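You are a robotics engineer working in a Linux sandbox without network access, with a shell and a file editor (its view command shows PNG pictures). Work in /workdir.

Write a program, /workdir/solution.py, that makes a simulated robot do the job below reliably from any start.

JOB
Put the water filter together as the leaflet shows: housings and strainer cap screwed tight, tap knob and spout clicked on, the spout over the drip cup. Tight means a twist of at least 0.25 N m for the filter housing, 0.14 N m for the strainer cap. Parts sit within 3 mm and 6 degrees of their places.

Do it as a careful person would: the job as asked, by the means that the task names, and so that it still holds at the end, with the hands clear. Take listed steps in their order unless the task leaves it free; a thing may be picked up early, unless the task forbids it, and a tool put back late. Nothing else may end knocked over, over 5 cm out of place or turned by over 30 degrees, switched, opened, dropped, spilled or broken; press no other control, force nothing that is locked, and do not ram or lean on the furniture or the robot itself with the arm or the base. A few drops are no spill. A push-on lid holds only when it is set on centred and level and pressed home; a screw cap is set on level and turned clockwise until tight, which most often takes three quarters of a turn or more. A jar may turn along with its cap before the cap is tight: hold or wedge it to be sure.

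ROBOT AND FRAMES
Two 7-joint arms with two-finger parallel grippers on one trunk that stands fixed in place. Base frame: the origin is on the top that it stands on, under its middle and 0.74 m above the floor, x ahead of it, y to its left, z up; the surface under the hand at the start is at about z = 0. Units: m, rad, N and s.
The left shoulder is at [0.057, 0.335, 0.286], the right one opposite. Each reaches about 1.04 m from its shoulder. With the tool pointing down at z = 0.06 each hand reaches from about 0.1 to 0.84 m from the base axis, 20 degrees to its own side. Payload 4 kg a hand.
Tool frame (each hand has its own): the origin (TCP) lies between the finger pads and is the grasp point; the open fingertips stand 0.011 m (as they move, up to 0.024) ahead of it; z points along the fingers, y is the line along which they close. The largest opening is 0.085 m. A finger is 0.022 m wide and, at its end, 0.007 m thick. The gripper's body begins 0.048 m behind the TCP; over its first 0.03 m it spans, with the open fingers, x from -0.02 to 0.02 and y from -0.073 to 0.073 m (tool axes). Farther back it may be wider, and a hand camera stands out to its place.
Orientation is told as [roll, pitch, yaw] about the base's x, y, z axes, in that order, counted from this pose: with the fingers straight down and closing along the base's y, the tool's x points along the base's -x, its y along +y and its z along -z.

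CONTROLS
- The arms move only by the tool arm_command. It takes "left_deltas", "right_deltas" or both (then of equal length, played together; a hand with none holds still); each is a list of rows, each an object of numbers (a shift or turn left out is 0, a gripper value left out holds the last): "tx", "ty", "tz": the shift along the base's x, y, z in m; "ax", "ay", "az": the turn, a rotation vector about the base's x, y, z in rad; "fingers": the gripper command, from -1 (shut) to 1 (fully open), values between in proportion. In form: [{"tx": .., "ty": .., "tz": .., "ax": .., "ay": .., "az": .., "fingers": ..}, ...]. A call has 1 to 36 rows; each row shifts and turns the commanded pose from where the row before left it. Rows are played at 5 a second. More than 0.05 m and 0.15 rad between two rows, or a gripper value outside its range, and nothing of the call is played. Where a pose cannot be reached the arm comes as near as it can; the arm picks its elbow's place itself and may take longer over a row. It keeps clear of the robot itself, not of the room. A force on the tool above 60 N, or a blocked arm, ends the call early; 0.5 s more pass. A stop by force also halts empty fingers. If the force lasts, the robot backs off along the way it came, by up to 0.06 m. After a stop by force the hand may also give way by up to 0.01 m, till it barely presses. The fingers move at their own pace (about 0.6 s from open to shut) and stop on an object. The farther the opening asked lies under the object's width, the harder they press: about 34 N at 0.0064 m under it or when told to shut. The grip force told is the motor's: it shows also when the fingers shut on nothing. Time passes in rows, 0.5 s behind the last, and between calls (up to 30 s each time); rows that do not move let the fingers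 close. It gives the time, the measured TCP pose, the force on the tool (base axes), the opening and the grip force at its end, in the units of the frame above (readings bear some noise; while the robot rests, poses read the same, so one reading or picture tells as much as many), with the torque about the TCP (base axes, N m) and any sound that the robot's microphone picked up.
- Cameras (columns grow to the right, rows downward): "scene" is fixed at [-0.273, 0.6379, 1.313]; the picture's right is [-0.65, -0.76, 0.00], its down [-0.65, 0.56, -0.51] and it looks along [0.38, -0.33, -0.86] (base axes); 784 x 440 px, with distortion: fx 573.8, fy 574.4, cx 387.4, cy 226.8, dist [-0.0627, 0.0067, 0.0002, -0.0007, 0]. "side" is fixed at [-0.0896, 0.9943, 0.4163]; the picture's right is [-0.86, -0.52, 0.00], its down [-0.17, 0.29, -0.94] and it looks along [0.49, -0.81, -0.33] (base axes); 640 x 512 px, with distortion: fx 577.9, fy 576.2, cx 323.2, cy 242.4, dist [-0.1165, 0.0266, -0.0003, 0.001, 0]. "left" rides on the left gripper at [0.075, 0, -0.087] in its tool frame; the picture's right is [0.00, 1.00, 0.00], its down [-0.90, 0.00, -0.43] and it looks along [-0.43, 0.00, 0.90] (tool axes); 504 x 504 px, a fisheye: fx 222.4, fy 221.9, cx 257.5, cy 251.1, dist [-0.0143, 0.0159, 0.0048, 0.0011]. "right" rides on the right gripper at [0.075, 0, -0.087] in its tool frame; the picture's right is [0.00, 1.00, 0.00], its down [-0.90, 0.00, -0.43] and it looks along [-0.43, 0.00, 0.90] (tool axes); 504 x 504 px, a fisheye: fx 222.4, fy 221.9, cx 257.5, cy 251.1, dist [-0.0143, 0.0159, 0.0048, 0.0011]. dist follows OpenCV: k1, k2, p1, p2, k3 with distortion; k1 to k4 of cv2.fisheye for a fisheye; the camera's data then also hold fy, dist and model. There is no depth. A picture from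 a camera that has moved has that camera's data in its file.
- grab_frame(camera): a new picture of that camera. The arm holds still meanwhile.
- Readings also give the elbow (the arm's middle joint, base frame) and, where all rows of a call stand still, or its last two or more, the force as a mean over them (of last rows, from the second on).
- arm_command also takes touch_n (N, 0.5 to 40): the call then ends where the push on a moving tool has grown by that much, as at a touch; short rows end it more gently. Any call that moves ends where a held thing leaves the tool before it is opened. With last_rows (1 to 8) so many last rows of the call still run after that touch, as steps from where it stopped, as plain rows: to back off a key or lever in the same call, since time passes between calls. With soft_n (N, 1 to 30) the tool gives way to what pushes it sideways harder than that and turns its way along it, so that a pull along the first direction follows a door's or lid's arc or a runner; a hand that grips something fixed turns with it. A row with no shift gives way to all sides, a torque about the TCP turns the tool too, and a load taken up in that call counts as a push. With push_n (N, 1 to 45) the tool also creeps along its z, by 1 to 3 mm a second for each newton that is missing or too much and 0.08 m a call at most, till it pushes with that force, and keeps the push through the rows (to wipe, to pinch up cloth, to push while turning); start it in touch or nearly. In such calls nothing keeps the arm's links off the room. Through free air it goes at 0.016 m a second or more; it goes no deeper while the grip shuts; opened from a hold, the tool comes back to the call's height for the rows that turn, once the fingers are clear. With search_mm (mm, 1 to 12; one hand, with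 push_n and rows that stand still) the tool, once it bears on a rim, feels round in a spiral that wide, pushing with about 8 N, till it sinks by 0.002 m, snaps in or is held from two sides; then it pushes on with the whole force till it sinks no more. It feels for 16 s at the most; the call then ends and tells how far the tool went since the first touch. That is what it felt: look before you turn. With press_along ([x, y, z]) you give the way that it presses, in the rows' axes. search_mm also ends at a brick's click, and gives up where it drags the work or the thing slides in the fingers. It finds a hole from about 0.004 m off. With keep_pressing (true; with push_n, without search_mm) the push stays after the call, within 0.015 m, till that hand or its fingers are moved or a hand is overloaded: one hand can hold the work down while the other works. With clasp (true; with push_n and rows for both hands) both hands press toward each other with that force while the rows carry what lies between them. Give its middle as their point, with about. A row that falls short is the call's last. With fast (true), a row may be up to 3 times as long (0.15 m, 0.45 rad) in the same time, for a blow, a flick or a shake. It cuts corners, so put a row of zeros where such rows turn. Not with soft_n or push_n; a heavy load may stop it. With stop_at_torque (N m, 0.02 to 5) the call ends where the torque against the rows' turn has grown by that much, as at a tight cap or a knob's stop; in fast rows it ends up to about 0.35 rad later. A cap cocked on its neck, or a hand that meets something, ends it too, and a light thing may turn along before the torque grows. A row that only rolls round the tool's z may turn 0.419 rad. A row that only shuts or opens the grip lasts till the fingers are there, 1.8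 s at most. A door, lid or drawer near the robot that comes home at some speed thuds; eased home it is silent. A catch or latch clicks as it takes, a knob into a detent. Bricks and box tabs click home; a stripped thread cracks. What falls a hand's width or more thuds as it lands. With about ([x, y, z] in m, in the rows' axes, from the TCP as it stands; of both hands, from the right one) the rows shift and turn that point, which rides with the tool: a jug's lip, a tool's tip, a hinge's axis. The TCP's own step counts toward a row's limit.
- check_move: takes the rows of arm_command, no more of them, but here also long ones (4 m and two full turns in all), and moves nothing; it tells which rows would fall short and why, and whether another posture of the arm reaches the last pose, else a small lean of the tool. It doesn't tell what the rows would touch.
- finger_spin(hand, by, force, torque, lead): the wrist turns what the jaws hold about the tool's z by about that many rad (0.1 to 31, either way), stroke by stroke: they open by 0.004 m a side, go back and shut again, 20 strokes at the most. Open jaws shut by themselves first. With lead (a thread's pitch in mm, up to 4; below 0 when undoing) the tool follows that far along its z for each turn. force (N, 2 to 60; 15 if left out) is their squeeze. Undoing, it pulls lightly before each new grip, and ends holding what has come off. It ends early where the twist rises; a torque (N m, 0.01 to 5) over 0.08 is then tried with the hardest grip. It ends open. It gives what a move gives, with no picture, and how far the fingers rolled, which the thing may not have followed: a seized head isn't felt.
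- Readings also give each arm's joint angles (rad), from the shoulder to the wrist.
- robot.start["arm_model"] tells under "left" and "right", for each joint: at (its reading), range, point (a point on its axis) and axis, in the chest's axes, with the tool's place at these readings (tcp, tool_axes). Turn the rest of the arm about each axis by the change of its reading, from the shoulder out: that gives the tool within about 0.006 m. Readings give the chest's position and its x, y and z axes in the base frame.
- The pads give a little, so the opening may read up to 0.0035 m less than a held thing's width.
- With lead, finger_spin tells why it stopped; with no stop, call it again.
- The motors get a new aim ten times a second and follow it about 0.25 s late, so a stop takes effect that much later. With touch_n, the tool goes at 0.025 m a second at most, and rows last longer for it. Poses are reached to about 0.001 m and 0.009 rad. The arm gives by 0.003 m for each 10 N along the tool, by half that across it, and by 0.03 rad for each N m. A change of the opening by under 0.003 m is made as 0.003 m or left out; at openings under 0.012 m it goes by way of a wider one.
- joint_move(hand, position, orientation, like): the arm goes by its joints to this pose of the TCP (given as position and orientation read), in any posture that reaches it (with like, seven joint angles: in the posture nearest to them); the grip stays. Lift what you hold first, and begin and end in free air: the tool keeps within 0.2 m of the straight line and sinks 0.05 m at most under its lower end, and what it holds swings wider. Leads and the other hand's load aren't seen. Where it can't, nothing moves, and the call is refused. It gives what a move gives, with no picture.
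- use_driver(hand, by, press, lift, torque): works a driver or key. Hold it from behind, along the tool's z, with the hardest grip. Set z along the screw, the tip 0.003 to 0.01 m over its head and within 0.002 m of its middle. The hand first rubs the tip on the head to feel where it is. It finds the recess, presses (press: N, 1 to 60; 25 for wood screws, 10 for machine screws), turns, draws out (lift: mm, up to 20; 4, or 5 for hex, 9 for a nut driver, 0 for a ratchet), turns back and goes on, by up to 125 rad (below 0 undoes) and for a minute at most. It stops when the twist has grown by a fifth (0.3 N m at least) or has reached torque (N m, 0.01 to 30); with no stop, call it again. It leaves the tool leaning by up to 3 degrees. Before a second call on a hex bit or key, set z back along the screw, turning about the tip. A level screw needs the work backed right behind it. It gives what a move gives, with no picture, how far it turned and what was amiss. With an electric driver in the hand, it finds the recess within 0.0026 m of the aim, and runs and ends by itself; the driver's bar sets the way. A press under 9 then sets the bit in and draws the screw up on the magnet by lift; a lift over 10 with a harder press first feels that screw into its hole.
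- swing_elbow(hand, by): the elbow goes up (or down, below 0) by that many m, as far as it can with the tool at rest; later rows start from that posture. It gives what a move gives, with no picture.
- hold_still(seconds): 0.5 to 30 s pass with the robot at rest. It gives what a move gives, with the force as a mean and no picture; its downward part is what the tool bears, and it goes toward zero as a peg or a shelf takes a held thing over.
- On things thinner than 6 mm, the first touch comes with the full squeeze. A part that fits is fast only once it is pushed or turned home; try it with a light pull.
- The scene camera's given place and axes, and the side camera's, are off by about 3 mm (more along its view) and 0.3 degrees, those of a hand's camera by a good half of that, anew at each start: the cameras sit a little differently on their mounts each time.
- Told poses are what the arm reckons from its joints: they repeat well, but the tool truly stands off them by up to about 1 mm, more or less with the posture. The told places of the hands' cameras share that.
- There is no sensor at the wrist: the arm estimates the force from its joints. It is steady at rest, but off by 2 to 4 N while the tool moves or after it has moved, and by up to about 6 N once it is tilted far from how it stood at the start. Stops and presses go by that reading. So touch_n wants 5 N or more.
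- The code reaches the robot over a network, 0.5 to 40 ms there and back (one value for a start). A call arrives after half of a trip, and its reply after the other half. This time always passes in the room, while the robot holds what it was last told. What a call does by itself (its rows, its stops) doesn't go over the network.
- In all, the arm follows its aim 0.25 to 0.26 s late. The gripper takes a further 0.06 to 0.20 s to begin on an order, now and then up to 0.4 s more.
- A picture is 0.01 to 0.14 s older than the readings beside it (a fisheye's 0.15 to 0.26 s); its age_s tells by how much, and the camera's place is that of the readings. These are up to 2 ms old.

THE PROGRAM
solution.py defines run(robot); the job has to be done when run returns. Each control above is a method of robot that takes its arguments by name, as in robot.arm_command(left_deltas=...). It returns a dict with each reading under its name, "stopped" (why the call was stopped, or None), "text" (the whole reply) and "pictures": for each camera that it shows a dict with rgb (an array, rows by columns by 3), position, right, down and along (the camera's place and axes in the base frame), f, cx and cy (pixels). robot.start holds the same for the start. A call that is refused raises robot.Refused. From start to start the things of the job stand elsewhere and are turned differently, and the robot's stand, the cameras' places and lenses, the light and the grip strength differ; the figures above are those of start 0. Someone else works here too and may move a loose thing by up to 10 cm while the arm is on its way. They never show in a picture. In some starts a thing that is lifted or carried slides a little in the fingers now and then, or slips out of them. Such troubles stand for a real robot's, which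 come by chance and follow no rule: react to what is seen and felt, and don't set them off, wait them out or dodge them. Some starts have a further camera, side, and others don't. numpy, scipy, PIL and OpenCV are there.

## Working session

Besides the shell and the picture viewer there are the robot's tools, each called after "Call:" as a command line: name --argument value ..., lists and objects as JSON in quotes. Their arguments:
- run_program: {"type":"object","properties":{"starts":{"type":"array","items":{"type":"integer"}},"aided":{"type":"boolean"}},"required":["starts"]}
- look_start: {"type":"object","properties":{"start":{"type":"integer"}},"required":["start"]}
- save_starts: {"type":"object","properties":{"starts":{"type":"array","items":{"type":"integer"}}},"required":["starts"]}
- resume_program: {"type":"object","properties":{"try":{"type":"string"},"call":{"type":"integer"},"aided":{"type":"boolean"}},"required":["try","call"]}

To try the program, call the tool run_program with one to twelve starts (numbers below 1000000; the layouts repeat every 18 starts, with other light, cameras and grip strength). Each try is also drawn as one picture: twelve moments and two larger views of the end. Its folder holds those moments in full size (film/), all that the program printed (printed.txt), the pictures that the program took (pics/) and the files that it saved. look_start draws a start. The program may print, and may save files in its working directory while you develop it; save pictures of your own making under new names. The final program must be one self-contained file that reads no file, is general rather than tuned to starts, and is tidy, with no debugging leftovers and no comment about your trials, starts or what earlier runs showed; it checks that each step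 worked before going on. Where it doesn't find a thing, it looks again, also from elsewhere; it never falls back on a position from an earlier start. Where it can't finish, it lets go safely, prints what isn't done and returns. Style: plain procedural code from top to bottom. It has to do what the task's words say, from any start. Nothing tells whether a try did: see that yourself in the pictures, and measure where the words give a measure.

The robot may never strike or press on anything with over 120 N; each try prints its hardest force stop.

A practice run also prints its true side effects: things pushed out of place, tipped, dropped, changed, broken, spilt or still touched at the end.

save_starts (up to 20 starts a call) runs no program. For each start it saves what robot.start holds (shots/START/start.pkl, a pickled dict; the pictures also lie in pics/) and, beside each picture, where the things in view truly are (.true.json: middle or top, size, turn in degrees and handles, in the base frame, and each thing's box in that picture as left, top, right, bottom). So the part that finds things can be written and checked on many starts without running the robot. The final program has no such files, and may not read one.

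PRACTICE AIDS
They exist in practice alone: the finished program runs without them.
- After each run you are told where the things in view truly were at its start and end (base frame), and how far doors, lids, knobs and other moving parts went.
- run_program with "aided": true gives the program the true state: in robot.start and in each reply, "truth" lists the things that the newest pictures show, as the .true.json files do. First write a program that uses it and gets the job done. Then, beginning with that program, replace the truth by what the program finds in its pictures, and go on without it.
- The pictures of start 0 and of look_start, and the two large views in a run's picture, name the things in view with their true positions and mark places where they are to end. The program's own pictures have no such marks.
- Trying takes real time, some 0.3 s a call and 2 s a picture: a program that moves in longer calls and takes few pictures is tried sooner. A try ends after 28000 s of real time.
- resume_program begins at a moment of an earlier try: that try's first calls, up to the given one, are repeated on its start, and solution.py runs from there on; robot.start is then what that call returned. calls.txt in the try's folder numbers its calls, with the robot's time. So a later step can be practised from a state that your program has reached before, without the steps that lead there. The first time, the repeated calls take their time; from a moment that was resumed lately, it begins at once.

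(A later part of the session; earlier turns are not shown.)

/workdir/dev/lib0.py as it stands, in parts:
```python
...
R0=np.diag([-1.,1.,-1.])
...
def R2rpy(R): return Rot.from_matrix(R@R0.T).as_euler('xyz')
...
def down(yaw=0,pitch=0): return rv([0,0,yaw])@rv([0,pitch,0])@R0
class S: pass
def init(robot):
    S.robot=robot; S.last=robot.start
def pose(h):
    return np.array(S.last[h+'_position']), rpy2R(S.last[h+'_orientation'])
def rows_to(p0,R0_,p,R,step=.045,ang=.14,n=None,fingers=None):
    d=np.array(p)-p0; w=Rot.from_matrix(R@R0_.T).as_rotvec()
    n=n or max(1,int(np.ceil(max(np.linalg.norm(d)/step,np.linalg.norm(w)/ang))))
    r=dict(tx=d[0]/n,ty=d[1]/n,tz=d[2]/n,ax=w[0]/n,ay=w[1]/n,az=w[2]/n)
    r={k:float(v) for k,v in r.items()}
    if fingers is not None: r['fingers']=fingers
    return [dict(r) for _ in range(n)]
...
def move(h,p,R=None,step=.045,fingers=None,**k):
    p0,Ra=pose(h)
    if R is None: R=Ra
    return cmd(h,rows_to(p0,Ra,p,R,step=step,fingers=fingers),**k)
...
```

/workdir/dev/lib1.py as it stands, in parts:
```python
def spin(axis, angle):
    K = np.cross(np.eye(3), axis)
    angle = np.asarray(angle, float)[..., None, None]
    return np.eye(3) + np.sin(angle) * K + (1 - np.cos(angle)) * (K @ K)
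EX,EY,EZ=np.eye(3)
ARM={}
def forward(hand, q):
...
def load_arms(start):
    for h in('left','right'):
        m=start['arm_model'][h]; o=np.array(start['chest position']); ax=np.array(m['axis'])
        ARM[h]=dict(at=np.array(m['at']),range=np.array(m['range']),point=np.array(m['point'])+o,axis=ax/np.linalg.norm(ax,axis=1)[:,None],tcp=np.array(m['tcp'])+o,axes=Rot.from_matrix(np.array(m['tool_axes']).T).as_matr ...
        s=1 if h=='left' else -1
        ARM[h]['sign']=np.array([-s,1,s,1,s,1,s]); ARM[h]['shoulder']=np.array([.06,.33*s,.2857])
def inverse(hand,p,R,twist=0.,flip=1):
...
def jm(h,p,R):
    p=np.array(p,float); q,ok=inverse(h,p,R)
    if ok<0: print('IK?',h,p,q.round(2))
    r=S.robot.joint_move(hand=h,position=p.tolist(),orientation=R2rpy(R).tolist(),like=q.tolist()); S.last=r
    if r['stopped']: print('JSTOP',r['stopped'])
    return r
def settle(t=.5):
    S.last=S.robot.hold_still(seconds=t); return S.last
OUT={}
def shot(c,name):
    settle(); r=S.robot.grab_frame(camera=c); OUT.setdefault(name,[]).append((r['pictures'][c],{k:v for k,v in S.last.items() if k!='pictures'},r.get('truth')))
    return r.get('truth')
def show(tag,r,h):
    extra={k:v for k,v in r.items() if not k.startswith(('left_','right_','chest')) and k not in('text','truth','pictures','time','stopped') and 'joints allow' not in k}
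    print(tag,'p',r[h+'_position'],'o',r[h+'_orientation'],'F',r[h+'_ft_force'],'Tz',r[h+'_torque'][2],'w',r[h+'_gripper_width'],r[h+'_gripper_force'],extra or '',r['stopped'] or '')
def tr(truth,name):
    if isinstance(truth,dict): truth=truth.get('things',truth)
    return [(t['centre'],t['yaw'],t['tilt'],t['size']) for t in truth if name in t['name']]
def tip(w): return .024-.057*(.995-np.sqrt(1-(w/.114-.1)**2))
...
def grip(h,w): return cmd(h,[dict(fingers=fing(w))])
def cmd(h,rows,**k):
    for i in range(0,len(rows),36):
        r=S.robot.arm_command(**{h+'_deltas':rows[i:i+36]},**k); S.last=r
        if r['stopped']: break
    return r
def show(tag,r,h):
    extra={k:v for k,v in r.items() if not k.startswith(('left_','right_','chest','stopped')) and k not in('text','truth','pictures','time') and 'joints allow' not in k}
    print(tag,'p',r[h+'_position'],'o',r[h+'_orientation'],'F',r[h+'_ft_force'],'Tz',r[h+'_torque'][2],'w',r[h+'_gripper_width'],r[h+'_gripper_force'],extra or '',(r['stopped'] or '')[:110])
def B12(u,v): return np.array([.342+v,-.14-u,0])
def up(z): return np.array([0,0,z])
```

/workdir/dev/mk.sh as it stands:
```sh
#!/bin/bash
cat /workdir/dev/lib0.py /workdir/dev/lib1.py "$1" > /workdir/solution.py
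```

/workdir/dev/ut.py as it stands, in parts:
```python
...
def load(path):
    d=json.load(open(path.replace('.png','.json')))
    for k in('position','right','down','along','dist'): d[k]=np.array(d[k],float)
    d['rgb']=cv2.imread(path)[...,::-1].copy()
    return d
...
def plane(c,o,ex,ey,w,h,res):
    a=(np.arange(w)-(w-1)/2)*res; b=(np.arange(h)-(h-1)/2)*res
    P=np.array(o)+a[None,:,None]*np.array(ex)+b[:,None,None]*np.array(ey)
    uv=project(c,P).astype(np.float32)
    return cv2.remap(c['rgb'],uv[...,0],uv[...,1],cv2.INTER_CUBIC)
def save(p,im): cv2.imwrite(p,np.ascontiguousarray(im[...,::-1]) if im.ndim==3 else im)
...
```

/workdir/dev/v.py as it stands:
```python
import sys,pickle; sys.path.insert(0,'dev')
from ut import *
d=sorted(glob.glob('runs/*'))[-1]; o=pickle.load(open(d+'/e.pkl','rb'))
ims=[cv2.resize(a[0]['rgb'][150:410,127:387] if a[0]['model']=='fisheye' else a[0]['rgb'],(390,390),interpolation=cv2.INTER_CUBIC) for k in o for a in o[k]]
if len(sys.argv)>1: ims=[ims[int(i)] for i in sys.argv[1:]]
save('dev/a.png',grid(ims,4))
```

Call:
run_program --starts '[12]' --aided true

```text
start 12: the program ran to its end; ended at 55 s after 45 calls; force stops 0; side effects: filter sediment seal is still touched; picture: runs/007_start12/film.png
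truly, at the start (base frame, m): water filter base middle [0.342, -0.14, 0.029], turned -90.0 degrees; sealing ring middle [0.25, 0.26, 0.015], turned -90.0 degrees; sediment cartridge middle [0.321, 0.172, 0.052], turned -88.0 degrees; sealing ring middle [0.25, 0.172, 0.015], turned -90.0 degrees; carbon cartridge middle [0.457, -0.299, 0.048], turned -178.0 degrees; sealing ring middle [0.214, -0.469, 0.015], turned -80.0 degrees; mineral cartridge middle [0.426, 0.112, 0.052], turned -31.0 degrees; mesh strainer middle [0.087, 0.104, 0.016], turned 129.0 degrees; drip cup middle [0.404, -0.435, 0.016], turned 22.0 degrees; filter housing middle [0.562, 0.169, 0.027], turned 74.0 degrees; filter housing middle [0.166, -0.057, 0.027], turned 143.0 degrees; filter housing middle [0.173, -0.298, 0.027], turned 81.0 degrees; strainer cap middle [0.115, 0.045, 0.015], turned -132.0 degrees; spout middle [0.385, -0.555, 0.071], turned -80.0 degrees; tap knob middle [0.353, -0.514, 0.015], turned 115.0 degrees; water filter leaflet middle [0.592, -0.14, 0.133], turned -90.0 degrees
truly, at the end (base frame, m): water filter base middle [0.342, -0.14, 0.029], turned -90.0 degrees; sealing ring middle [0.375, -0.1, 0.061], turned -180.0 degrees; sediment cartridge middle [0.321, 0.172, 0.052], turned -88.0 degrees; sealing ring middle [0.25, 0.174, 0.015], turned -90.0 degrees; carbon cartridge middle [0.457, -0.299, 0.048], turned -178.0 degrees; sealing ring middle [0.214, -0.469, 0.015], turned -80.0 degrees; mineral cartridge middle [0.426, 0.112, 0.052], turned -31.0 degrees; mesh strainer middle [0.087, 0.104, 0.016], turned 129.0 degrees; drip cup middle [0.404, -0.435, 0.016], turned 22.0 degrees; filter housing middle [0.562, 0.169, 0.027], turned 74.0 degrees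; filter housing middle [0.166, -0.057, 0.027], turned 143.0 degrees; filter housing middle [0.173, -0.298, 0.027], turned 81.0 degrees; strainer cap middle [0.115, 0.045, 0.015], turned -132.0 degrees; spout middle [0.385, -0.555, 0.071], turned -80.0 degrees; tap knob middle [0.353, -0.514, 0.015], turned 115.0 degrees; water filter leaflet middle [0.592, -0.14, 0.133], turned -90.0 degrees
grip p [0.2494, 0.1718, 0.0279] o [0.002, -0.002, 0.0] F [1.4, -1.6, 0.4] Tz 0.07 w 0.0544 0.4  
grip p [0.2494, 0.1718, 0.0279] o [0.002, -0.002, 0.0] F [0.3, -0.8, 0.4] Tz 0.06 w 0.05 0.7  
grip p [0.2494, 0.1718, 0.0279] o [0.002, -0.002, 0.0] F [0.5, -1.2, -0.4] Tz 0.1 w 0.0461 0.8  
[([0.25, 0.26, 0.015], -90.0, 0, [0.055, 0.055, 0.005]), ([0.25, 0.174, 0.015], -90.0, 0, [0.055, 0.055, 0.005])]
down p [0.3755, -0.0203, 0.0576] o [0.0, 0.0, -1.571] F [-0.2, -2.0, 3.7] Tz 0.08 w 0.0457 0.2  
[([0.25, 0.26, 0.015], -90.0, 0, [0.055, 0.055, 0.005]), ([0.25, 0.174, 0.015], -90.0, 0, [0.055, 0.055, 0.005]), ([0.214, -0.469, 0.015], -80.0, 0, [0.055, 0.055, 0.005])]
[([0.25, 0.26, 0.015], -90.0, 0, [0.055, 0.055, 0.005]), ([0.25, 0.174, 0.015], -90.0, 0, [0.055, 0.055, 0.005]), ([0.214, -0.469, 0.015], -80.0, 0, [0.055, 0.055, 0.005])]
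grip p [0.2498, 0.235, 0.0357] o [0.002, -0.002, -0.002] F [-0.2, -0.4, 2.2] Tz -0.11 w 0.0072 36.0  
[([0.25, 0.258, 0.138], -90.0, 4, [0.055, 0.055, 0.005]), ([0.25, 0.174, 0.015], -90.0, 0, [0.055, 0.055, 0.005])]
```

```bash
cd /workdir; python3 dev/v.py
```

```text
(no output)
```

View /workdir/dev/a.png

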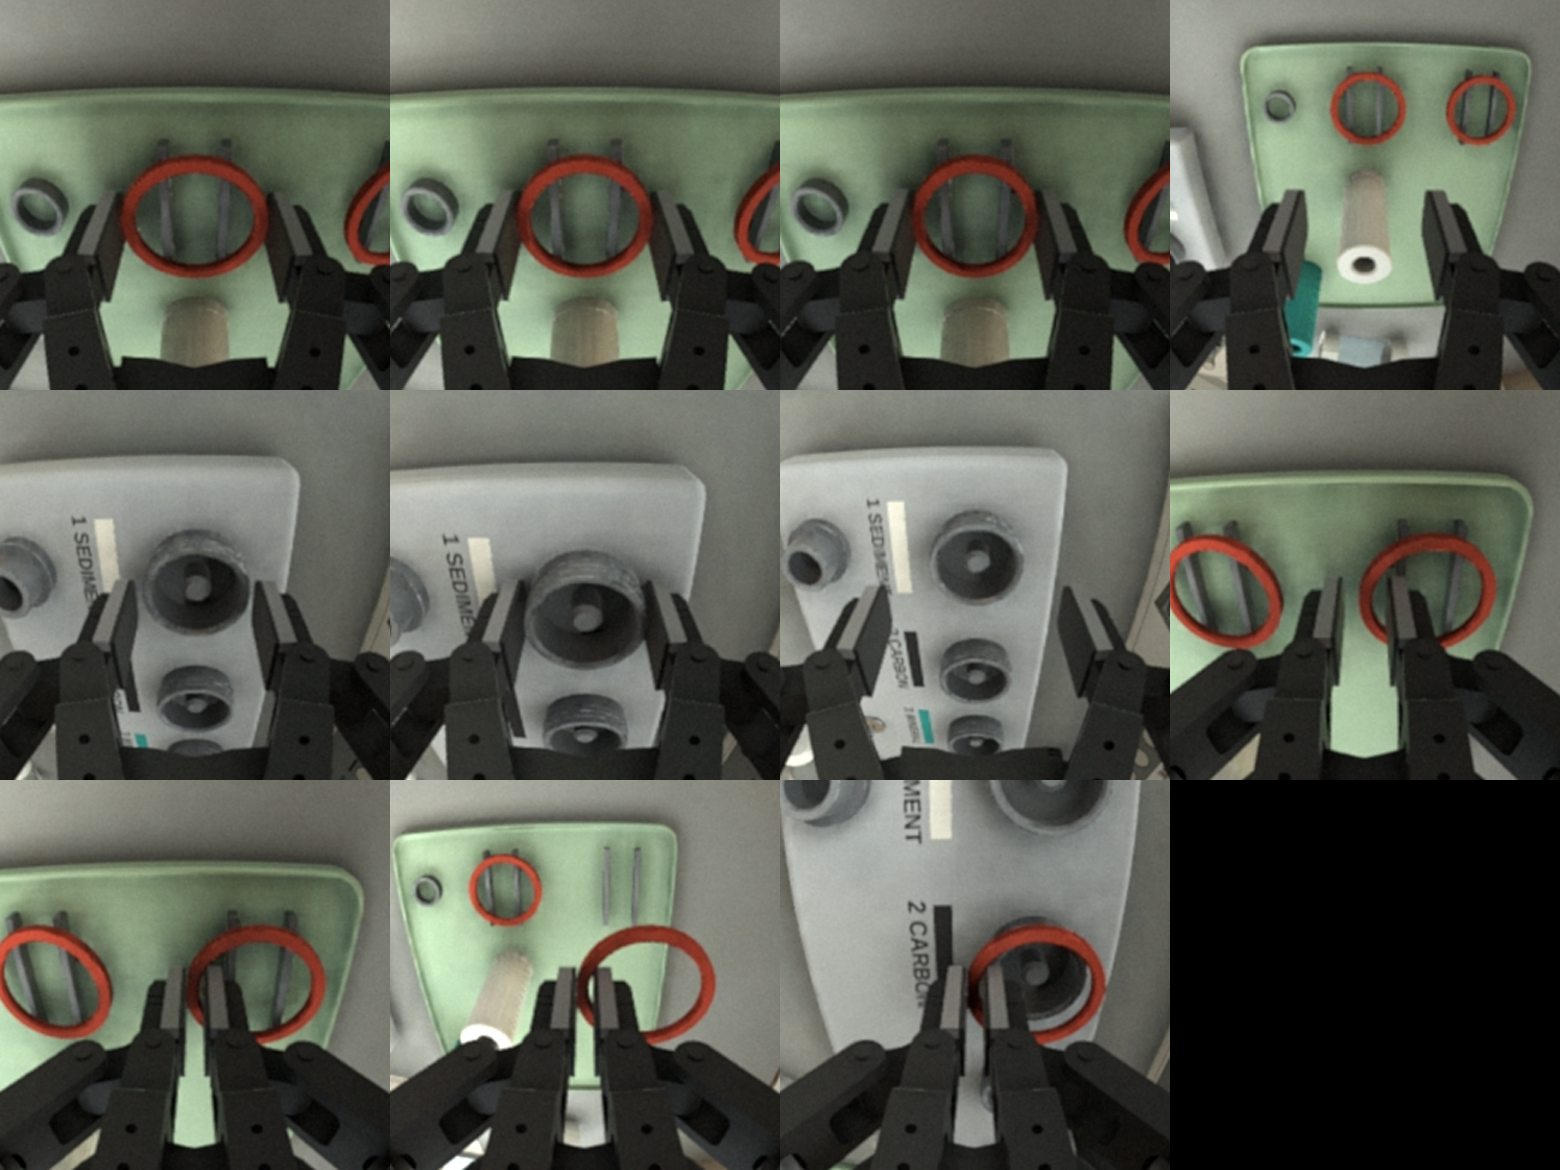

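```bash
cd /workdir
cat > dev/e7.py <<'E'
def run(robot):
    init(robot); load_arms(pickle.load(open('/workdir/shots/12/start.pkl','rb')))
    h='right'; settle()
    p,R=pose(h)
    show('down',move(h,p-up(.012),step=.002,touch_n=5),h); print(tr(shot(h,'ring'),'ring')[0])
    grip(h,.014); move(h,p+up(.02)); print(tr(shot(h,'ring'),'ring')[0])
    move(h,p+up(.1))
    c=np.array([.25,.174-.025,0]); R=down(0)
    jm(h,c+up(.2),R); grip(h,.016); move(h,c+up(.06));  move(h,c+up(.0105+.024))
    show('grip',grip(h,0),h)
    move(h,c+up(.16)); print(tr(shot(h,'ring'),'ring')[1])
    s=B12(-.12,.0335)+[-.025+.002,0.001,0]; R=down(-1.57)
    jm(h,s+up(.16),R); move(h,s+up(.058+.024)); 
    show('down',move(h,s+up(.07),step=.002,touch_n=5),h); print(tr(shot(h,'ring'),'ring')[1])
    grip(h,.014); move(h,s+up(.1)); print(tr(shot(h,'ring'),'ring')[1])
    s=B12(-.12,.0335)
    grip(h,.047); move(h,s+up(.09)); show('press',move(h,s+up(.058),step=.003,touch_n=6),h); move(h,s+up(.1));  print(tr(shot(h,'ring'),'ring')[1])
    move(h,s+up(.2))
    c=np.array([.321,.172,.004]); R=down(0)
    jm(h,c+up(.22),R); grip(h,.05); move(h,c+up(.095-.005)); grip(h,.025); move(h,c+up(.24))
    jm(h,s+up(.24),down(-1.57)); move(h,s+up(.058+.09)); move(h,s+up(.030+.09),step=.003,touch_n=6); grip(h,.05); move(h,s+up(.25))
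    grip(h,.085)
    for p,y in[([.19,-.04,.11],0),([.166,-.057,.11],-1.57),([.19,-.057,.12],-3.2)]:
        jm(h,[.25,-.05,.2],down(y)); move(h,p); shot(h,'h'); move(h,[.25,-.05,.2])
    pickle.dump(OUT,open('e.pkl','wb'))
E
dev/mk.sh dev/e7.py; tail -2 runs/007_start12/calls.txt
```

```text
44 54.7 s hold_still
45 54.7 s grab_frame
```

Call:
resume_program --try "007_start12" --call 44 --aided true

```text
start 12: the program ran to its end; ended at 135 s after 59 calls; force stops 0; side effects: none; picture: runs/008_start12/film.png
truly, at the start (base frame, m): water filter base middle [0.342, -0.14, 0.029], turned -90.0 degrees; sealing ring middle [0.25, 0.26, 0.015], turned -90.0 degrees; sediment cartridge middle [0.321, 0.172, 0.052], turned -88.0 degrees; sealing ring middle [0.25, 0.172, 0.015], turned -90.0 degrees; carbon cartridge middle [0.457, -0.299, 0.048], turned -178.0 degrees; sealing ring middle [0.214, -0.469, 0.015], turned -80.0 degrees; mineral cartridge middle [0.426, 0.112, 0.052], turned -31.0 degrees; mesh strainer middle [0.087, 0.104, 0.016], turned 129.0 degrees; drip cup middle [0.404, -0.435, 0.016], turned 22.0 degrees; filter housing middle [0.562, 0.169, 0.027], turned 74.0 degrees; filter housing middle [0.166, -0.057, 0.027], turned 143.0 degrees; filter housing middle [0.173, -0.298, 0.027], turned 81.0 degrees; strainer cap middle [0.115, 0.045, 0.015], turned -132.0 degrees; spout middle [0.385, -0.555, 0.071], turned -80.0 degrees; tap knob middle [0.353, -0.514, 0.015], turned 115.0 degrees; water filter leaflet middle [0.592, -0.14, 0.133], turned -90.0 degrees
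truly, at the end (base frame, m): water filter base middle [0.342, -0.14, 0.029], turned -90.0 degrees; sealing ring middle [0.377, -0.101, 0.039], turned 180.0 degrees; sediment cartridge middle [0.376, -0.02, 0.084], turned -178.0 degrees; sealing ring middle [0.375, -0.019, 0.039], turned -179.0 degrees; carbon cartridge middle [0.457, -0.299, 0.048], turned -178.0 degrees; sealing ring middle [0.214, -0.469, 0.015], turned -80.0 degrees; mineral cartridge middle [0.426, 0.112, 0.052], turned -31.0 degrees; mesh strainer middle [0.087, 0.104, 0.016], turned 129.0 degrees; drip cup middle [0.404, -0.435, 0.016], turned 22.0 degrees; filter housing middle [0.562, 0.169, 0.027], turned 74.0 degrees; filter housing middle [0.166, -0.057, 0.027], turned 143.0 degrees; filter housing middle [0.173, -0.298, 0.027], turned 81.0 degrees; strainer cap middle [0.115, 0.045, 0.015], turned -132.0 degrees; spout middle [0.385, -0.555, 0.071], turned -80.0 degrees; tap knob middle [0.353, -0.514, 0.015], turned 115.0 degrees; cartridge tray middle [0.342, 0.19, 0.006], turned -90.0 degrees
down p [0.3506, -0.0996, 0.0782] o [0.002, 0.002, -1.566] F [2.1, 0.0, 0.8] Tz -0.02 w 0.0072 35.8  stopped in row 4 (right hand): the force on the tool changed by as much as was asked; the commanded pose now l
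([0.375, -0.1, 0.058], -180.0, 4, [0.055, 0.055, 0.005])
([0.377, -0.101, 0.039], 180.0, 0, [0.055, 0.055, 0.005])
grip p [0.2504, 0.1501, 0.036] o [0.004, 0.0, 0.002] F [-0.2, -0.2, 3.0] Tz 0.05 w 0.0072 36.4  
([0.25, 0.172, 0.138], -90.0, 2, [0.055, 0.055, 0.005])
down p [0.352, -0.019, 0.0782] o [0.003, 0.001, -1.569] F [-0.1, -1.2, 0.2] Tz -0.11 w 0.0072 36.0  stopped in row 5 (right hand): the force on the tool changed by as much as was asked; the commanded pose now l
([0.376, -0.019, 0.057], 180.0, 2, [0.055, 0.055, 0.005])
([0.375, -0.019, 0.039], -179.0, 0, [0.055, 0.055, 0.005])
press p [0.376, -0.0199, 0.0625] o [0.002, 0.0, -1.567] F [-0.3, -0.8, 0.7] Tz 0.1 w 0.0472 0.1  stopped in row 11 (right hand): the force on the tool changed by as much as was asked; the commanded pose now 
([0.375, -0.019, 0.039], -179.0, 0, [0.055, 0.055, 0.005])
```

```bash
cd /workdir
python3 -c "
import sys,pickle; sys.path.insert(0,'dev')
from ut import *
o=pickle.load(open('runs/008_start12/e.pkl','rb'))
ims=[cv2.resize(a[0]['rgb'][110:370,127:387],(520,520),interpolation=cv2.INTER_CUBIC) for a in o['h']]
b=[np.clip(plane(a[0],[.166,-.057,.027],[0,-1,0],[-1,0,0],520,420,.0004)*1.3,0,255).astype('uint8') for a in o['h']]
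save('dev/a.png',np.vstack([np.hstack(ims),np.hstack(b)]))
"
```

```text
(no output)
```

View /workdir/dev/a.png

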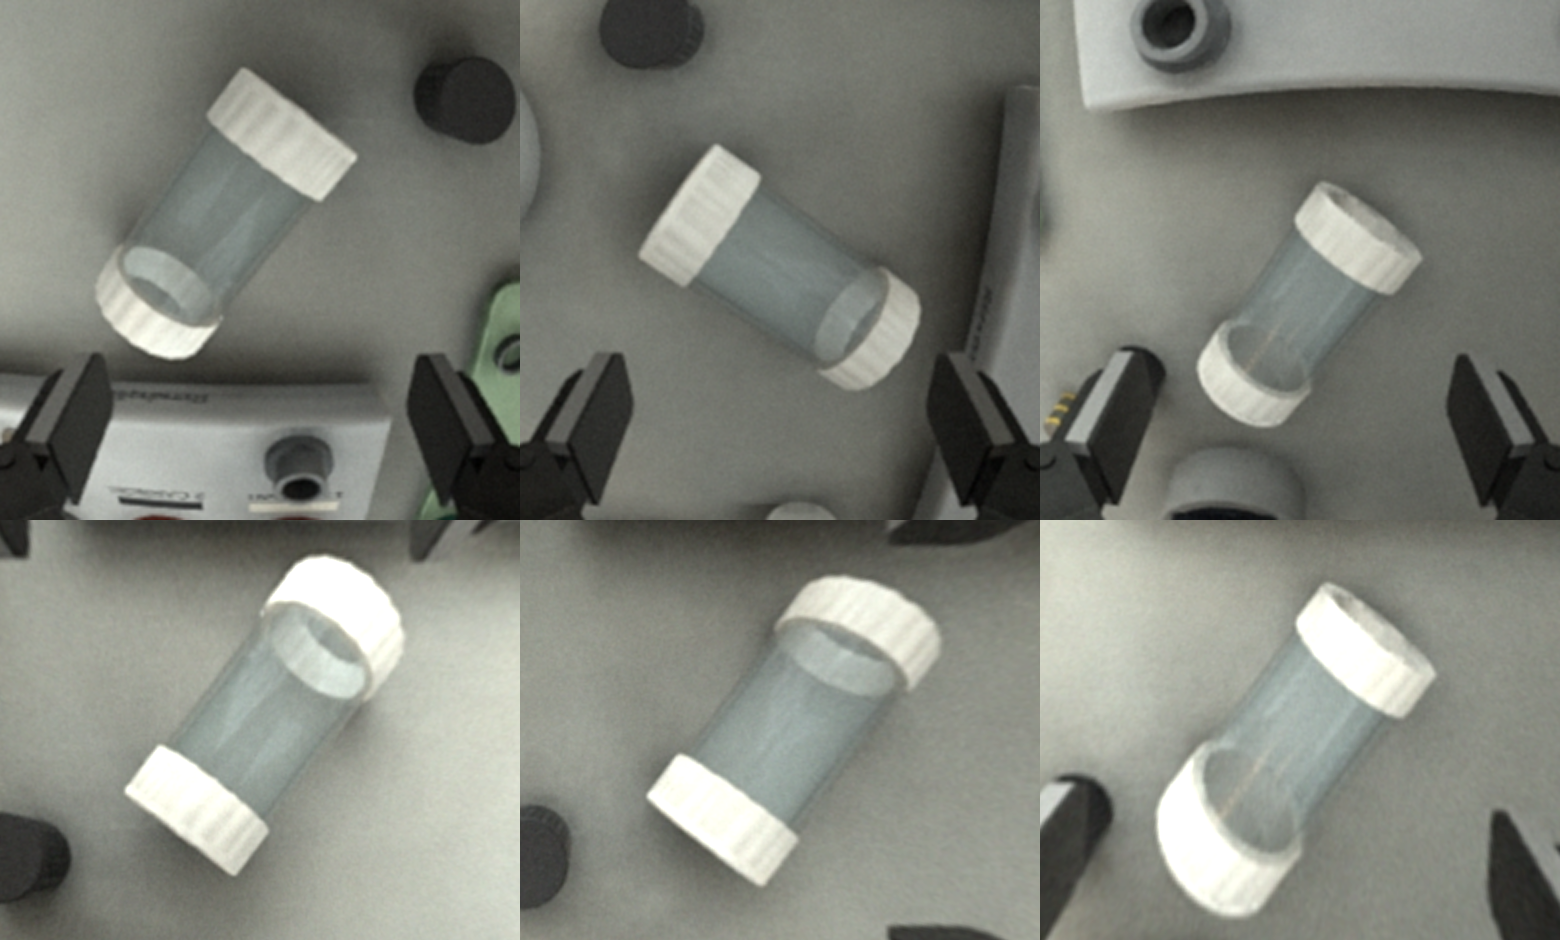

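```bash
cd /workdir; cat >> dev/lib1.py <<'E'
def frame(z,y):
    z=np.array(z,float)/np.linalg.norm(z); y=np.array(y,float); return np.c_[np.cross(y,z),y,z]
def yaw_for_q7(h,p,q7):
    ys=np.linspace(-np.pi,np.pi,73); q,ok=inverse(h,np.array(p),spin(EZ,ys)@R0); return ys[np.argmin(abs(q[:,6]*ARM[h]['sign'][6]-q7))]
E
cat > dev/e8.py <<'E'
def run(robot):
    init(robot); load_arms(pickle.load(open('/workdir/shots/12/start.pkl','rb')))
    settle(); jm('right',[.3,-.45,.4],down(-2))
    h='left'; a=np.array([np.cos(1.29),np.sin(1.29),0]); g=np.array([.562,.169,.027])+.043*a
    y=np.cross(EZ,a); R=frame(-a-EZ,y)
    if R[2,0]<0: R=frame(-a-EZ,-y)
    p=g+R[:,2]*(.013-tip(.054))
    jm(h,p-.1*R[:,2]+up(.1),R); grip(h,.075); move(h,p-.06*R[:,2]); move(h,p,step=.02); show('grip',grip(h,.04),h); move(h,p+up(.2)); print(tr(shot(h,'h'),'housing'))
    R2=Rot.from_rotvec(np.cross(a,EZ)*np.pi/2).as_matrix()@R
    c=np.array([.55,.3,0]); R2=spin(EZ,-1.3)@R2; p=c+up(.096)+R2[:,2]*(.013-tip(.054))
    jm(h,p+up(.12),R2); print(tr(shot(h,'h'),'housing')); move(h,p+up(.006)); show('set',move(h,p-up(.005),step=.003,touch_n=5),h)
    grip(h,.075); move(h,p-.07*R2[:,2]); T=tr(shot(h,'h'),'housing'); print(T)
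    c=np.array(min(T,key=lambda t:np.linalg.norm(t[0]-c))[0])
    move(h,pose(h)[0]+up(.1)); jm(h,c+up(.15),down(1.57)); move(h,c+up(.053-.020+tip(.054))); show('grip',grip(h,.04),h); move(h,c+up(.25)); shot(h,'h')
    s=B12(-.12,.0335); y=yaw_for_q7(h,s+up(.15),-2.8); jm(h,s+up(.28),down(y)); move(h,s+up(.165)); shot(h,'h')
    show('set',move(h,s+up(.14),step=.003,touch_n=6),h); print(tr(shot(h,'h'),'housing')); print(S.last['text'].split('left_elbow')[1][:130])
    for i in range(6):
        r=cmd(h,[dict(az=-.3)]*3,push_n=6,stop_at_torque=.4); show('turn',r,h)
        if r['stopped']: break
    print(tr(shot(h,'h'),'housing'))
    r=robot.finger_spin(hand=h,by=8,force=30,torque=.4,lead=2); S.last=r; show('spin',r,h); print(r['text'][-400:])
    print(tr(shot(h,'h'),'housing'))
    move(h,s+up(.25))
    pickle.dump(OUT,open('e.pkl','wb'))
E
dev/mk.sh dev/e8.py; tail -1 runs/008_start12/calls.txt
```

```text
103 135.1 s arm_command
```

Call:
resume_program --try "008_start12" --call 103 --aided true

```text
start 12: the program crashed; ended at 160 s after 11 calls; force stops 0; side effects: filter sediment housing is still touched; picture: runs/009_start12/film.png
truly, at the start (base frame, m): water filter base middle [0.342, -0.14, 0.029], turned -90.0 degrees; sealing ring middle [0.25, 0.26, 0.015], turned -90.0 degrees; sediment cartridge middle [0.321, 0.172, 0.052], turned -88.0 degrees; sealing ring middle [0.25, 0.172, 0.015], turned -90.0 degrees; carbon cartridge middle [0.457, -0.299, 0.048], turned -178.0 degrees; sealing ring middle [0.214, -0.469, 0.015], turned -80.0 degrees; mineral cartridge middle [0.426, 0.112, 0.052], turned -31.0 degrees; mesh strainer middle [0.087, 0.104, 0.016], turned 129.0 degrees; drip cup middle [0.404, -0.435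, 0.016], turned 22.0 degrees; filter housing middle [0.562, 0.169, 0.027], turned 74.0 degrees; filter housing middle [0.166, -0.057, 0.027], turned 143.0 degrees; filter housing middle [0.173, -0.298, 0.027], turned 81.0 degrees; strainer cap middle [0.115, 0.045, 0.015], turned -132.0 degrees; spout middle [0.385, -0.555, 0.071], turned -80.0 degrees; tap knob middle [0.353, -0.514, 0.015], turned 115.0 degrees; water filter leaflet middle [0.592, -0.14, 0.133], turned -90.0 degrees
truly, at the end (base frame, m): water filter base middle [0.342, -0.14, 0.029], turned -90.0 degrees; sealing ring middle [0.377, -0.101, 0.039], turned 180.0 degrees; sediment cartridge middle [0.376, -0.02, 0.084], turned -178.0 degrees; sealing ring middle [0.375, -0.019, 0.039], turned -179.0 degrees; carbon cartridge middle [0.457, -0.299, 0.048], turned -178.0 degrees; sealing ring middle [0.214, -0.469, 0.015], turned -80.0 degrees; mineral cartridge middle [0.426, 0.112, 0.052], turned -31.0 degrees; mesh strainer middle [0.087, 0.104, 0.016], turned 129.0 degrees; drip cup middle [0.404, -0.435, 0.016], turned 22.0 degrees; filter housing middle [0.562, 0.169, 0.228], turned 175.0 degrees; filter housing middle [0.166, -0.057, 0.027], turned 143.0 degrees; filter housing middle [0.173, -0.298, 0.027], turned 81.0 degrees; strainer cap middle [0.115, 0.045, 0.015], turned -132.0 degrees; spout middle [0.385, -0.555, 0.071], turned -80.0 degrees; tap knob middle [0.353, -0.514, 0.015], turned 115.0 degrees; cartridge tray middle [0.342, 0.19, 0.006], turned -90.0 degrees
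grip p [0.5754, 0.2151, 0.0311] o [0.0, 0.787, 1.29] F [-0.5, 0.5, 0.4] Tz 0.06 w 0.054 35.9  
[([0.562, 0.169, 0.228], 175.0, 90, [0.054, 0.054, 0.106]), ([0.166, -0.057, 0.027], 143.0, 90, [0.054, 0.054, 0.106]), ([0.173, -0.298, 0.027], 81.0, 90, [0.054, 0.054, 0.106])]
Traceback (most recent call last):
  File "solution.py", line 113, in run
    jm(h,p+up(.12),R2); print(tr(shot(h,'h'),'housing')); move(h,p+up(.006)); show('set',move(h,p-up(.005),step=.003,touch_n=5),h)
    ~~^^^^^^^^^^^^^^^^
  File "solution.py", line 71, in jm
    r=S.robot.joint_move(hand=h,position=p.tolist(),orientation=R2rpy(R).tolist(),like=q.tolist()); S.last=r
Refused: it found no way there; nothing moved
```

```bash
cd /workdir; python3 dev/v.py 0 1 2 3 4 5 6 7; cut -c1-330 runs/009_start12/printed.txt | head -9
```

```text
grip p [0.5754, 0.2151, 0.0311] o [0.0, 0.787, 1.29] F [-0.5, 0.5, 0.4] Tz 0.06 w 0.054 35.9  
[([0.562, 0.169, 0.228], 175.0, 90, [0.054, 0.054, 0.106]), ([0.166, -0.057, 0.027], 143.0, 90, [0.054, 0.054, 0.106]), ([0.173, -0.298, 0.027], 81.0, 90, [0.054, 0.054, 0.106])]
Traceback (most recent call last):
  File "solution.py", line 113, in run
    jm(h,p+up(.12),R2); print(tr(shot(h,'h'),'housing')); move(h,p+up(.006)); show('set',move(h,p-up(.005),step=.003,touch_n=5),h)Traceback (most recent call last):
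  File "/workdir/dev/v.py", line 3, in <module>
    d=sorted(glob.glob('runs/*'))[-1]; o=pickle.load(open(d+'/e.pkl','rb'))
                                                     ~~~~^^^^^^^^^^^^^^^^^
FileNotFoundError: [Errno 2] No such file or directory: 'runs/009_start12/e.pkl'
```

View /workdir/dev/a.png

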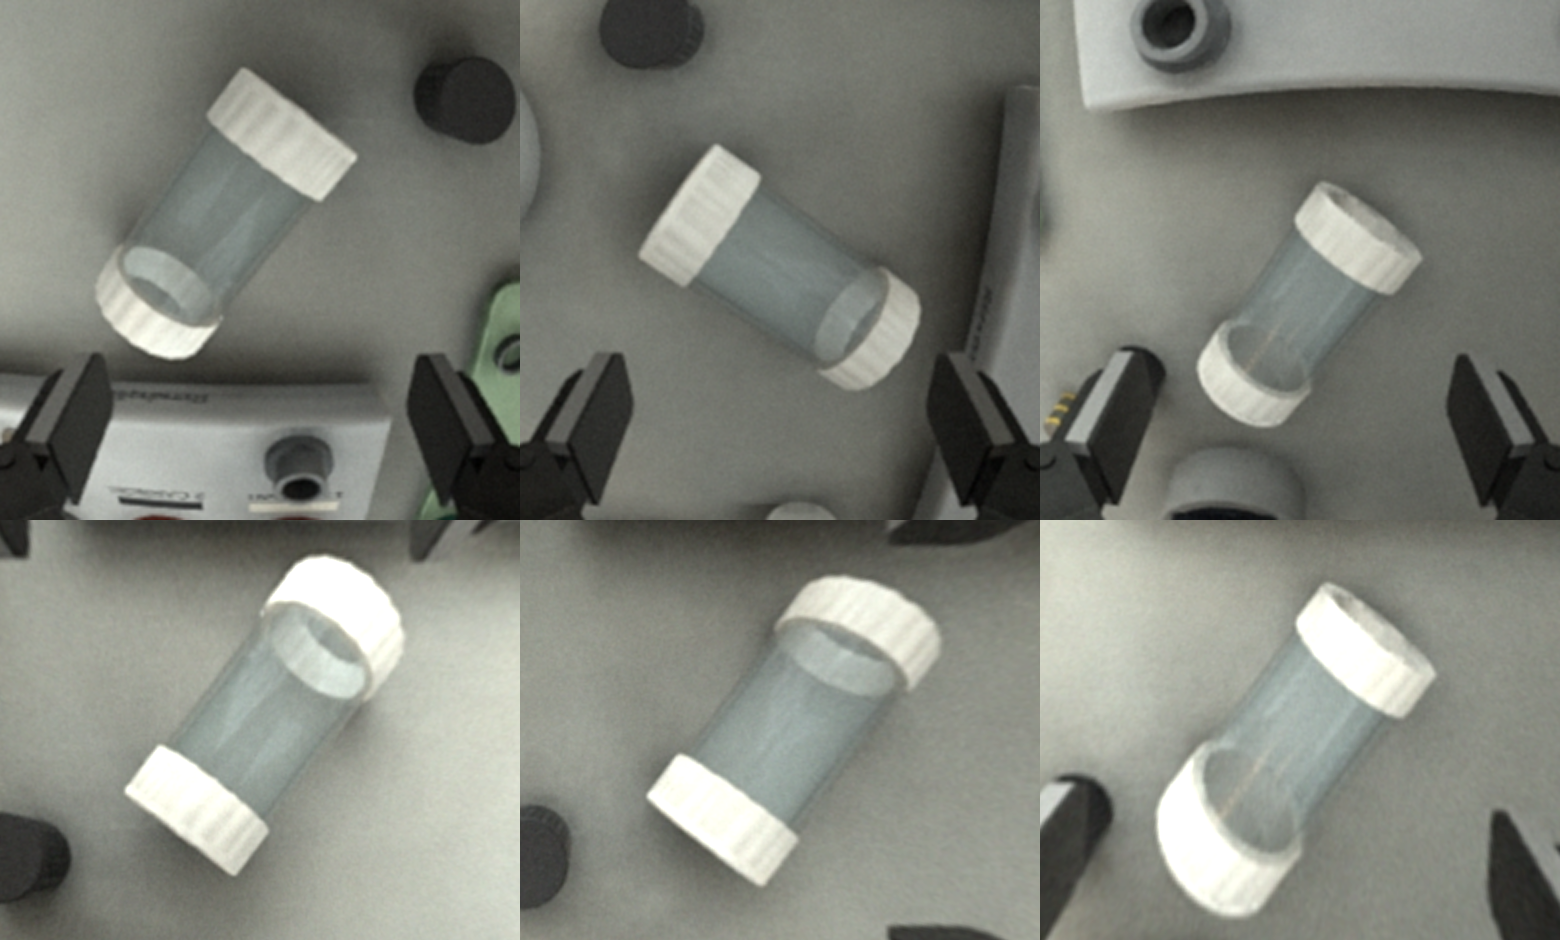

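```bash
cd /workdir; cat >> dev/lib1.py <<'E'
def jm(h,p,R):
    p=np.array(p,float); q,ok=inverse(h,p,R)
    if ok<0: print('IK?',h,p,q.round(2))
    q0=np.array(S.last[h+'_joint angles'])
    for n in range(1,6):
        P=forward(h,q0+np.linspace(0,1,8*n+1)[:,None]*(q-q0))[0]
        if all(P[8*i:8*i+9,2].min()>min(P[8*i,2],P[8*i+8,2])-.03 and np.linalg.norm(P[8*i+4]-(P[8*i]+P[8*i+8])/2)<.12 for i in range(n)): break
    for i in range(1,n+1):
        qi=q0+(q-q0)*i/n; pi,Ri=(p,R) if i==n else forward(h,qi)[:2]
        r=S.robot.joint_move(hand=h,position=pi.tolist(),orientation=R2rpy(Ri).tolist(),like=qi.tolist()); S.last=r
        if r['stopped']: print('JSTOP',r['stopped'])
    if n>1: print('split',n)
    return r
def tr(truth,name,near=None):
    T=[(t['centre'],t['yaw'],t['tilt']) for t in truth if name in t['name']]
    if near is None: near=pose(S.h)[0]
    return min(T,key=lambda t:np.linalg.norm(np.array(t[0])-near)) if T else None
E
sed -i "s/h='left'; a=/h=S.h='left'; a=/; s/c=np.array(min(T,key=lambda t:np.linalg.norm(t\[0\]-c))\[0\])/c=np.array(T[0])/" dev/e8.py; dev/mk.sh dev/e8.py
```

```text
(no output)
```

Call:
resume_program --try "008_start12" --call 103 --aided true

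```text
start 12: the program ran to its end; ended at 270 s after 48 calls; force stops 0; side effects: none; picture: runs/010_start12/film.png
truly, at the start (base frame, m): water filter base middle [0.342, -0.14, 0.029], turned -90.0 degrees; sealing ring middle [0.25, 0.26, 0.015], turned -90.0 degrees; sediment cartridge middle [0.321, 0.172, 0.052], turned -88.0 degrees; sealing ring middle [0.25, 0.172, 0.015], turned -90.0 degrees; carbon cartridge middle [0.457, -0.299, 0.048], turned -178.0 degrees; sealing ring middle [0.214, -0.469, 0.015], turned -80.0 degrees; mineral cartridge middle [0.426, 0.112, 0.052], turned -31.0 degrees; mesh strainer middle [0.087, 0.104, 0.016], turned 129.0 degrees; drip cup middle [0.404, -0.435, 0.016], turned 22.0 degrees; filter housing middle [0.562, 0.169, 0.027], turned 74.0 degrees; filter housing middle [0.166, -0.057, 0.027], turned 143.0 degrees; filter housing middle [0.173, -0.298, 0.027], turned 81.0 degrees; strainer cap middle [0.115, 0.045, 0.015], turned -132.0 degrees; spout middle [0.385, -0.555, 0.071], turned -80.0 degrees; tap knob middle [0.353, -0.514, 0.015], turned 115.0 degrees; water filter leaflet middle [0.592, -0.14, 0.133], turned -90.0 degrees
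truly, at the end (base frame, m): water filter base middle [0.342, -0.14, 0.029], turned -90.0 degrees; sealing ring middle [0.377, -0.101, 0.039], turned 180.0 degrees; sediment cartridge middle [0.376, -0.02, 0.084], turned -178.0 degrees; sealing ring middle [0.375, -0.019, 0.039], turned -179.0 degrees; carbon cartridge middle [0.457, -0.299, 0.048], turned -178.0 degrees; sealing ring middle [0.214, -0.469, 0.015], turned -80.0 degrees; mineral cartridge middle [0.426, 0.112, 0.052], turned -31.0 degrees; mesh strainer middle [0.087, 0.104, 0.016], turned 129.0 degrees; drip cup middle [0.404, -0.435, 0.016], turned 22.0 degrees; filter housing middle [0.376, -0.02, 0.097], turned -24.0 degrees; filter housing middle [0.166, -0.057, 0.027], turned 143.0 degrees; filter housing middle [0.173, -0.298, 0.027], turned 81.0 degrees; strainer cap middle [0.115, 0.045, 0.015], turned -132.0 degrees; spout middle [0.385, -0.555, 0.071], turned -80.0 degrees; tap knob middle [0.353, -0.514, 0.015], turned 115.0 degrees; water filter leaflet middle [0.592, -0.14, 0.133], turned -90.0 degrees
grip p [0.5754, 0.2159, 0.0321] o [0.004, 0.787, 1.292] F [-0.1, 0.1, -0.1] Tz 0.14 w 0.054 35.9  
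([0.561, 0.168, 0.227], 171.0, 90)
split 3
([0.55, 0.299, 0.173], 179.0, 1)
set p [0.5451, 0.3003, 0.1015] o [-0.006, -0.784, -0.005] F [-1.1, 0.1, 2.5] Tz 0.08 w 0.054 35.4  stopped in row 4 (left hand): the force on the tool changed by as much as was asked; the commanded pose now li
([0.55, 0.299, 0.053], 179.0, 0)
split 2
grip p [0.5503, 0.2987, 0.1055] o [0.003, 0.002, 1.565] F [0.2, 0.6, 1.7] Tz 0.01 w 0.054 36.1  
set p [0.3761, -0.0189, 0.1559] o [0.005, -0.002, -1.133] F [1.2, 1.8, 1.8] Tz 0.01 w 0.054 35.3  stopped in row 6 (left hand): the force on the tool changed by as much as was asked; the commanded pose now li
([0.376, -0.02, 0.103], 24.0, 0)
: [0.206, 0.173, 0.648]
right_position: [0.3, -0.4499, 0.4]
right_orientation: [0.0, 0.0, -1.997]
right_ft_force: [1.9, -1.6, 0.0]
turn p [0.3772, -0.0189, 0.155] o [0.006, 0.002, -2.032] F [2.0, 3.2, 5.9] Tz -0.11 w 0.054 36.0  
turn p [0.3777, -0.0197, 0.1546] o [0.003, 0.003, -2.932] F [1.5, 4.1, 5.4] Tz -0.02 w 0.054 35.2  
turn p [0.3774, -0.0208, 0.1541] o [0.002, 0.005, 2.454] F [1.0, 1.8, 5.5] Tz 0.1 w 0.054 36.1  
turn p [0.3767, -0.021, 0.1537] o [0.002, 0.005, 1.552] F [0.1, 0.5, 5.0] Tz -0.04 w 0.054 35.2  
turn p [0.3756, -0.0206, 0.1532] o [0.002, 0.004, 0.649] F [1.5, 0.9, 3.7] Tz 0.13 w 0.054 35.8  
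turn p [0.3753, -0.0198, 0.1529] o [0.004, 0.004, -0.246] F [0.5, 2.1, 5.4] Tz -0.04 w 0.054 36.2  
([0.376, -0.02, 0.1], 75.0, 0)
spin p [0.377, -0.0197, 0.1494] o [0.009, 0.002, 1.173] F [-1.8, 0.3, 0.3] Tz -0.11 w 0.0673 0.0 {'fingers rolled': 7.994, 'strokes': 4} 

right_ft_force: [1.9, -1.7, 0.2]
right_mean force: [1.95, -1.56, 0.16]
right_torque: [0.34, 0.44, -0.01]
right_gripper_width: 0.0853
right_gripper_force: 0.2
right_joint angles: [-0.377, -0.112, 0.079, 1.665, 0.009, 1.588, 1.599]
right_elbow: [0.015, -0.3182, 0.704]
chest position: [0.0, -0.0, 0.2858]
chest axes: [[1.0, 0.0, 0.0], [0.0, 1.0, 0.0], [0.0, 0.0, 1.0]]
fingers rolled: 7.994
strokes: 4
([0.376, -0.02, 0.097], -24.0, 0)
```

```bash
cd /workdir
cat >> dev/lib1.py <<'E'
def run(robot):
    try: main(robot)
    finally: pickle.dump(OUT,open('e.pkl','wb'))
E
cat > dev/e9.py <<'E'
def main(robot):
    init(robot); load_arms(pickle.load(open('/workdir/shots/12/start.pkl','rb')))
    settle(); h=S.h='left'; s=B12(-.12,.0335)
    jm(h,s+up(.22),down(yaw_for_q7(h,s+up(.15),-1.5))); move(h,s+up(.1495)); print(S.last['left_joint angles'][6])
    for i in range(3):
        r=robot.finger_spin(hand=h,by=5,force=30,torque=.4,lead=3); S.last=r; show('spin',r,h); print(r['left_joint angles'][6],r['time'],tr(shot(h,'h'),'housing'))
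        if abs(r['fingers rolled'])<4.8: break
    move(h,s+up(.25)); jm(h,[.3,.5,.4],down(-2))
    h=S.h='right'; c=np.array([.087,.104,0]); R=down(-1.57)
    jm(h,[.2,0,.3],R); jm(h,c+up(.2),R); grip(h,.03); move(h,c+up(.07)); shot(h,'h'); move(h,c+up(.022+.024)); show('grip',grip(h,0),h); move(h,c+up(.2)); print(tr(shot(h,'h'),'mesh'))
    s=B12(-.12,-.0505); jm(h,s+up(.2),down(0)); move(h,s+up(.062+.046)); show('set',move(h,s+up(.078),step=.003,touch_n=5),h); print(tr(shot(h,'h'),'mesh'))
    grip(h,.03); move(h,s+up(.13)); print(tr(shot(h,'h'),'mesh')); move(h,s+up(.2))
    c=np.array([.115,.045,0]); jm(h,c+up(.2),R); grip(h,.048); move(h,c+up(.012+.023)); show('grip',grip(h,0.02),h); move(h,c+up(.2)); print(tr(shot(h,'h'),'cap'))
    jm(h,s+up(.2),down(.6)); move(h,s+up(.07+.035)); show('set',move(h,s+up(.075),step=.003,touch_n=6),h); print(tr(shot(h,'h'),'cap'))
    for i in range(10):
        r=robot.finger_spin(hand=h,by=1.4,force=30,torque=.25,lead=3); S.last=r; show('spin',r,h)
        if abs(r['fingers rolled'])<1.3: break
        p=pose(h)[0]; cmd(h,rows_to(*pose(h),[s[0],s[1],p[2]],down(.6)))
    print(tr(shot(h,'h'),'cap')); move(h,s+up(.22))
E
dev/mk.sh dev/e9.py; tail -1 runs/010_start12/calls.txt
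```

```text
151 269.8 s arm_command
```

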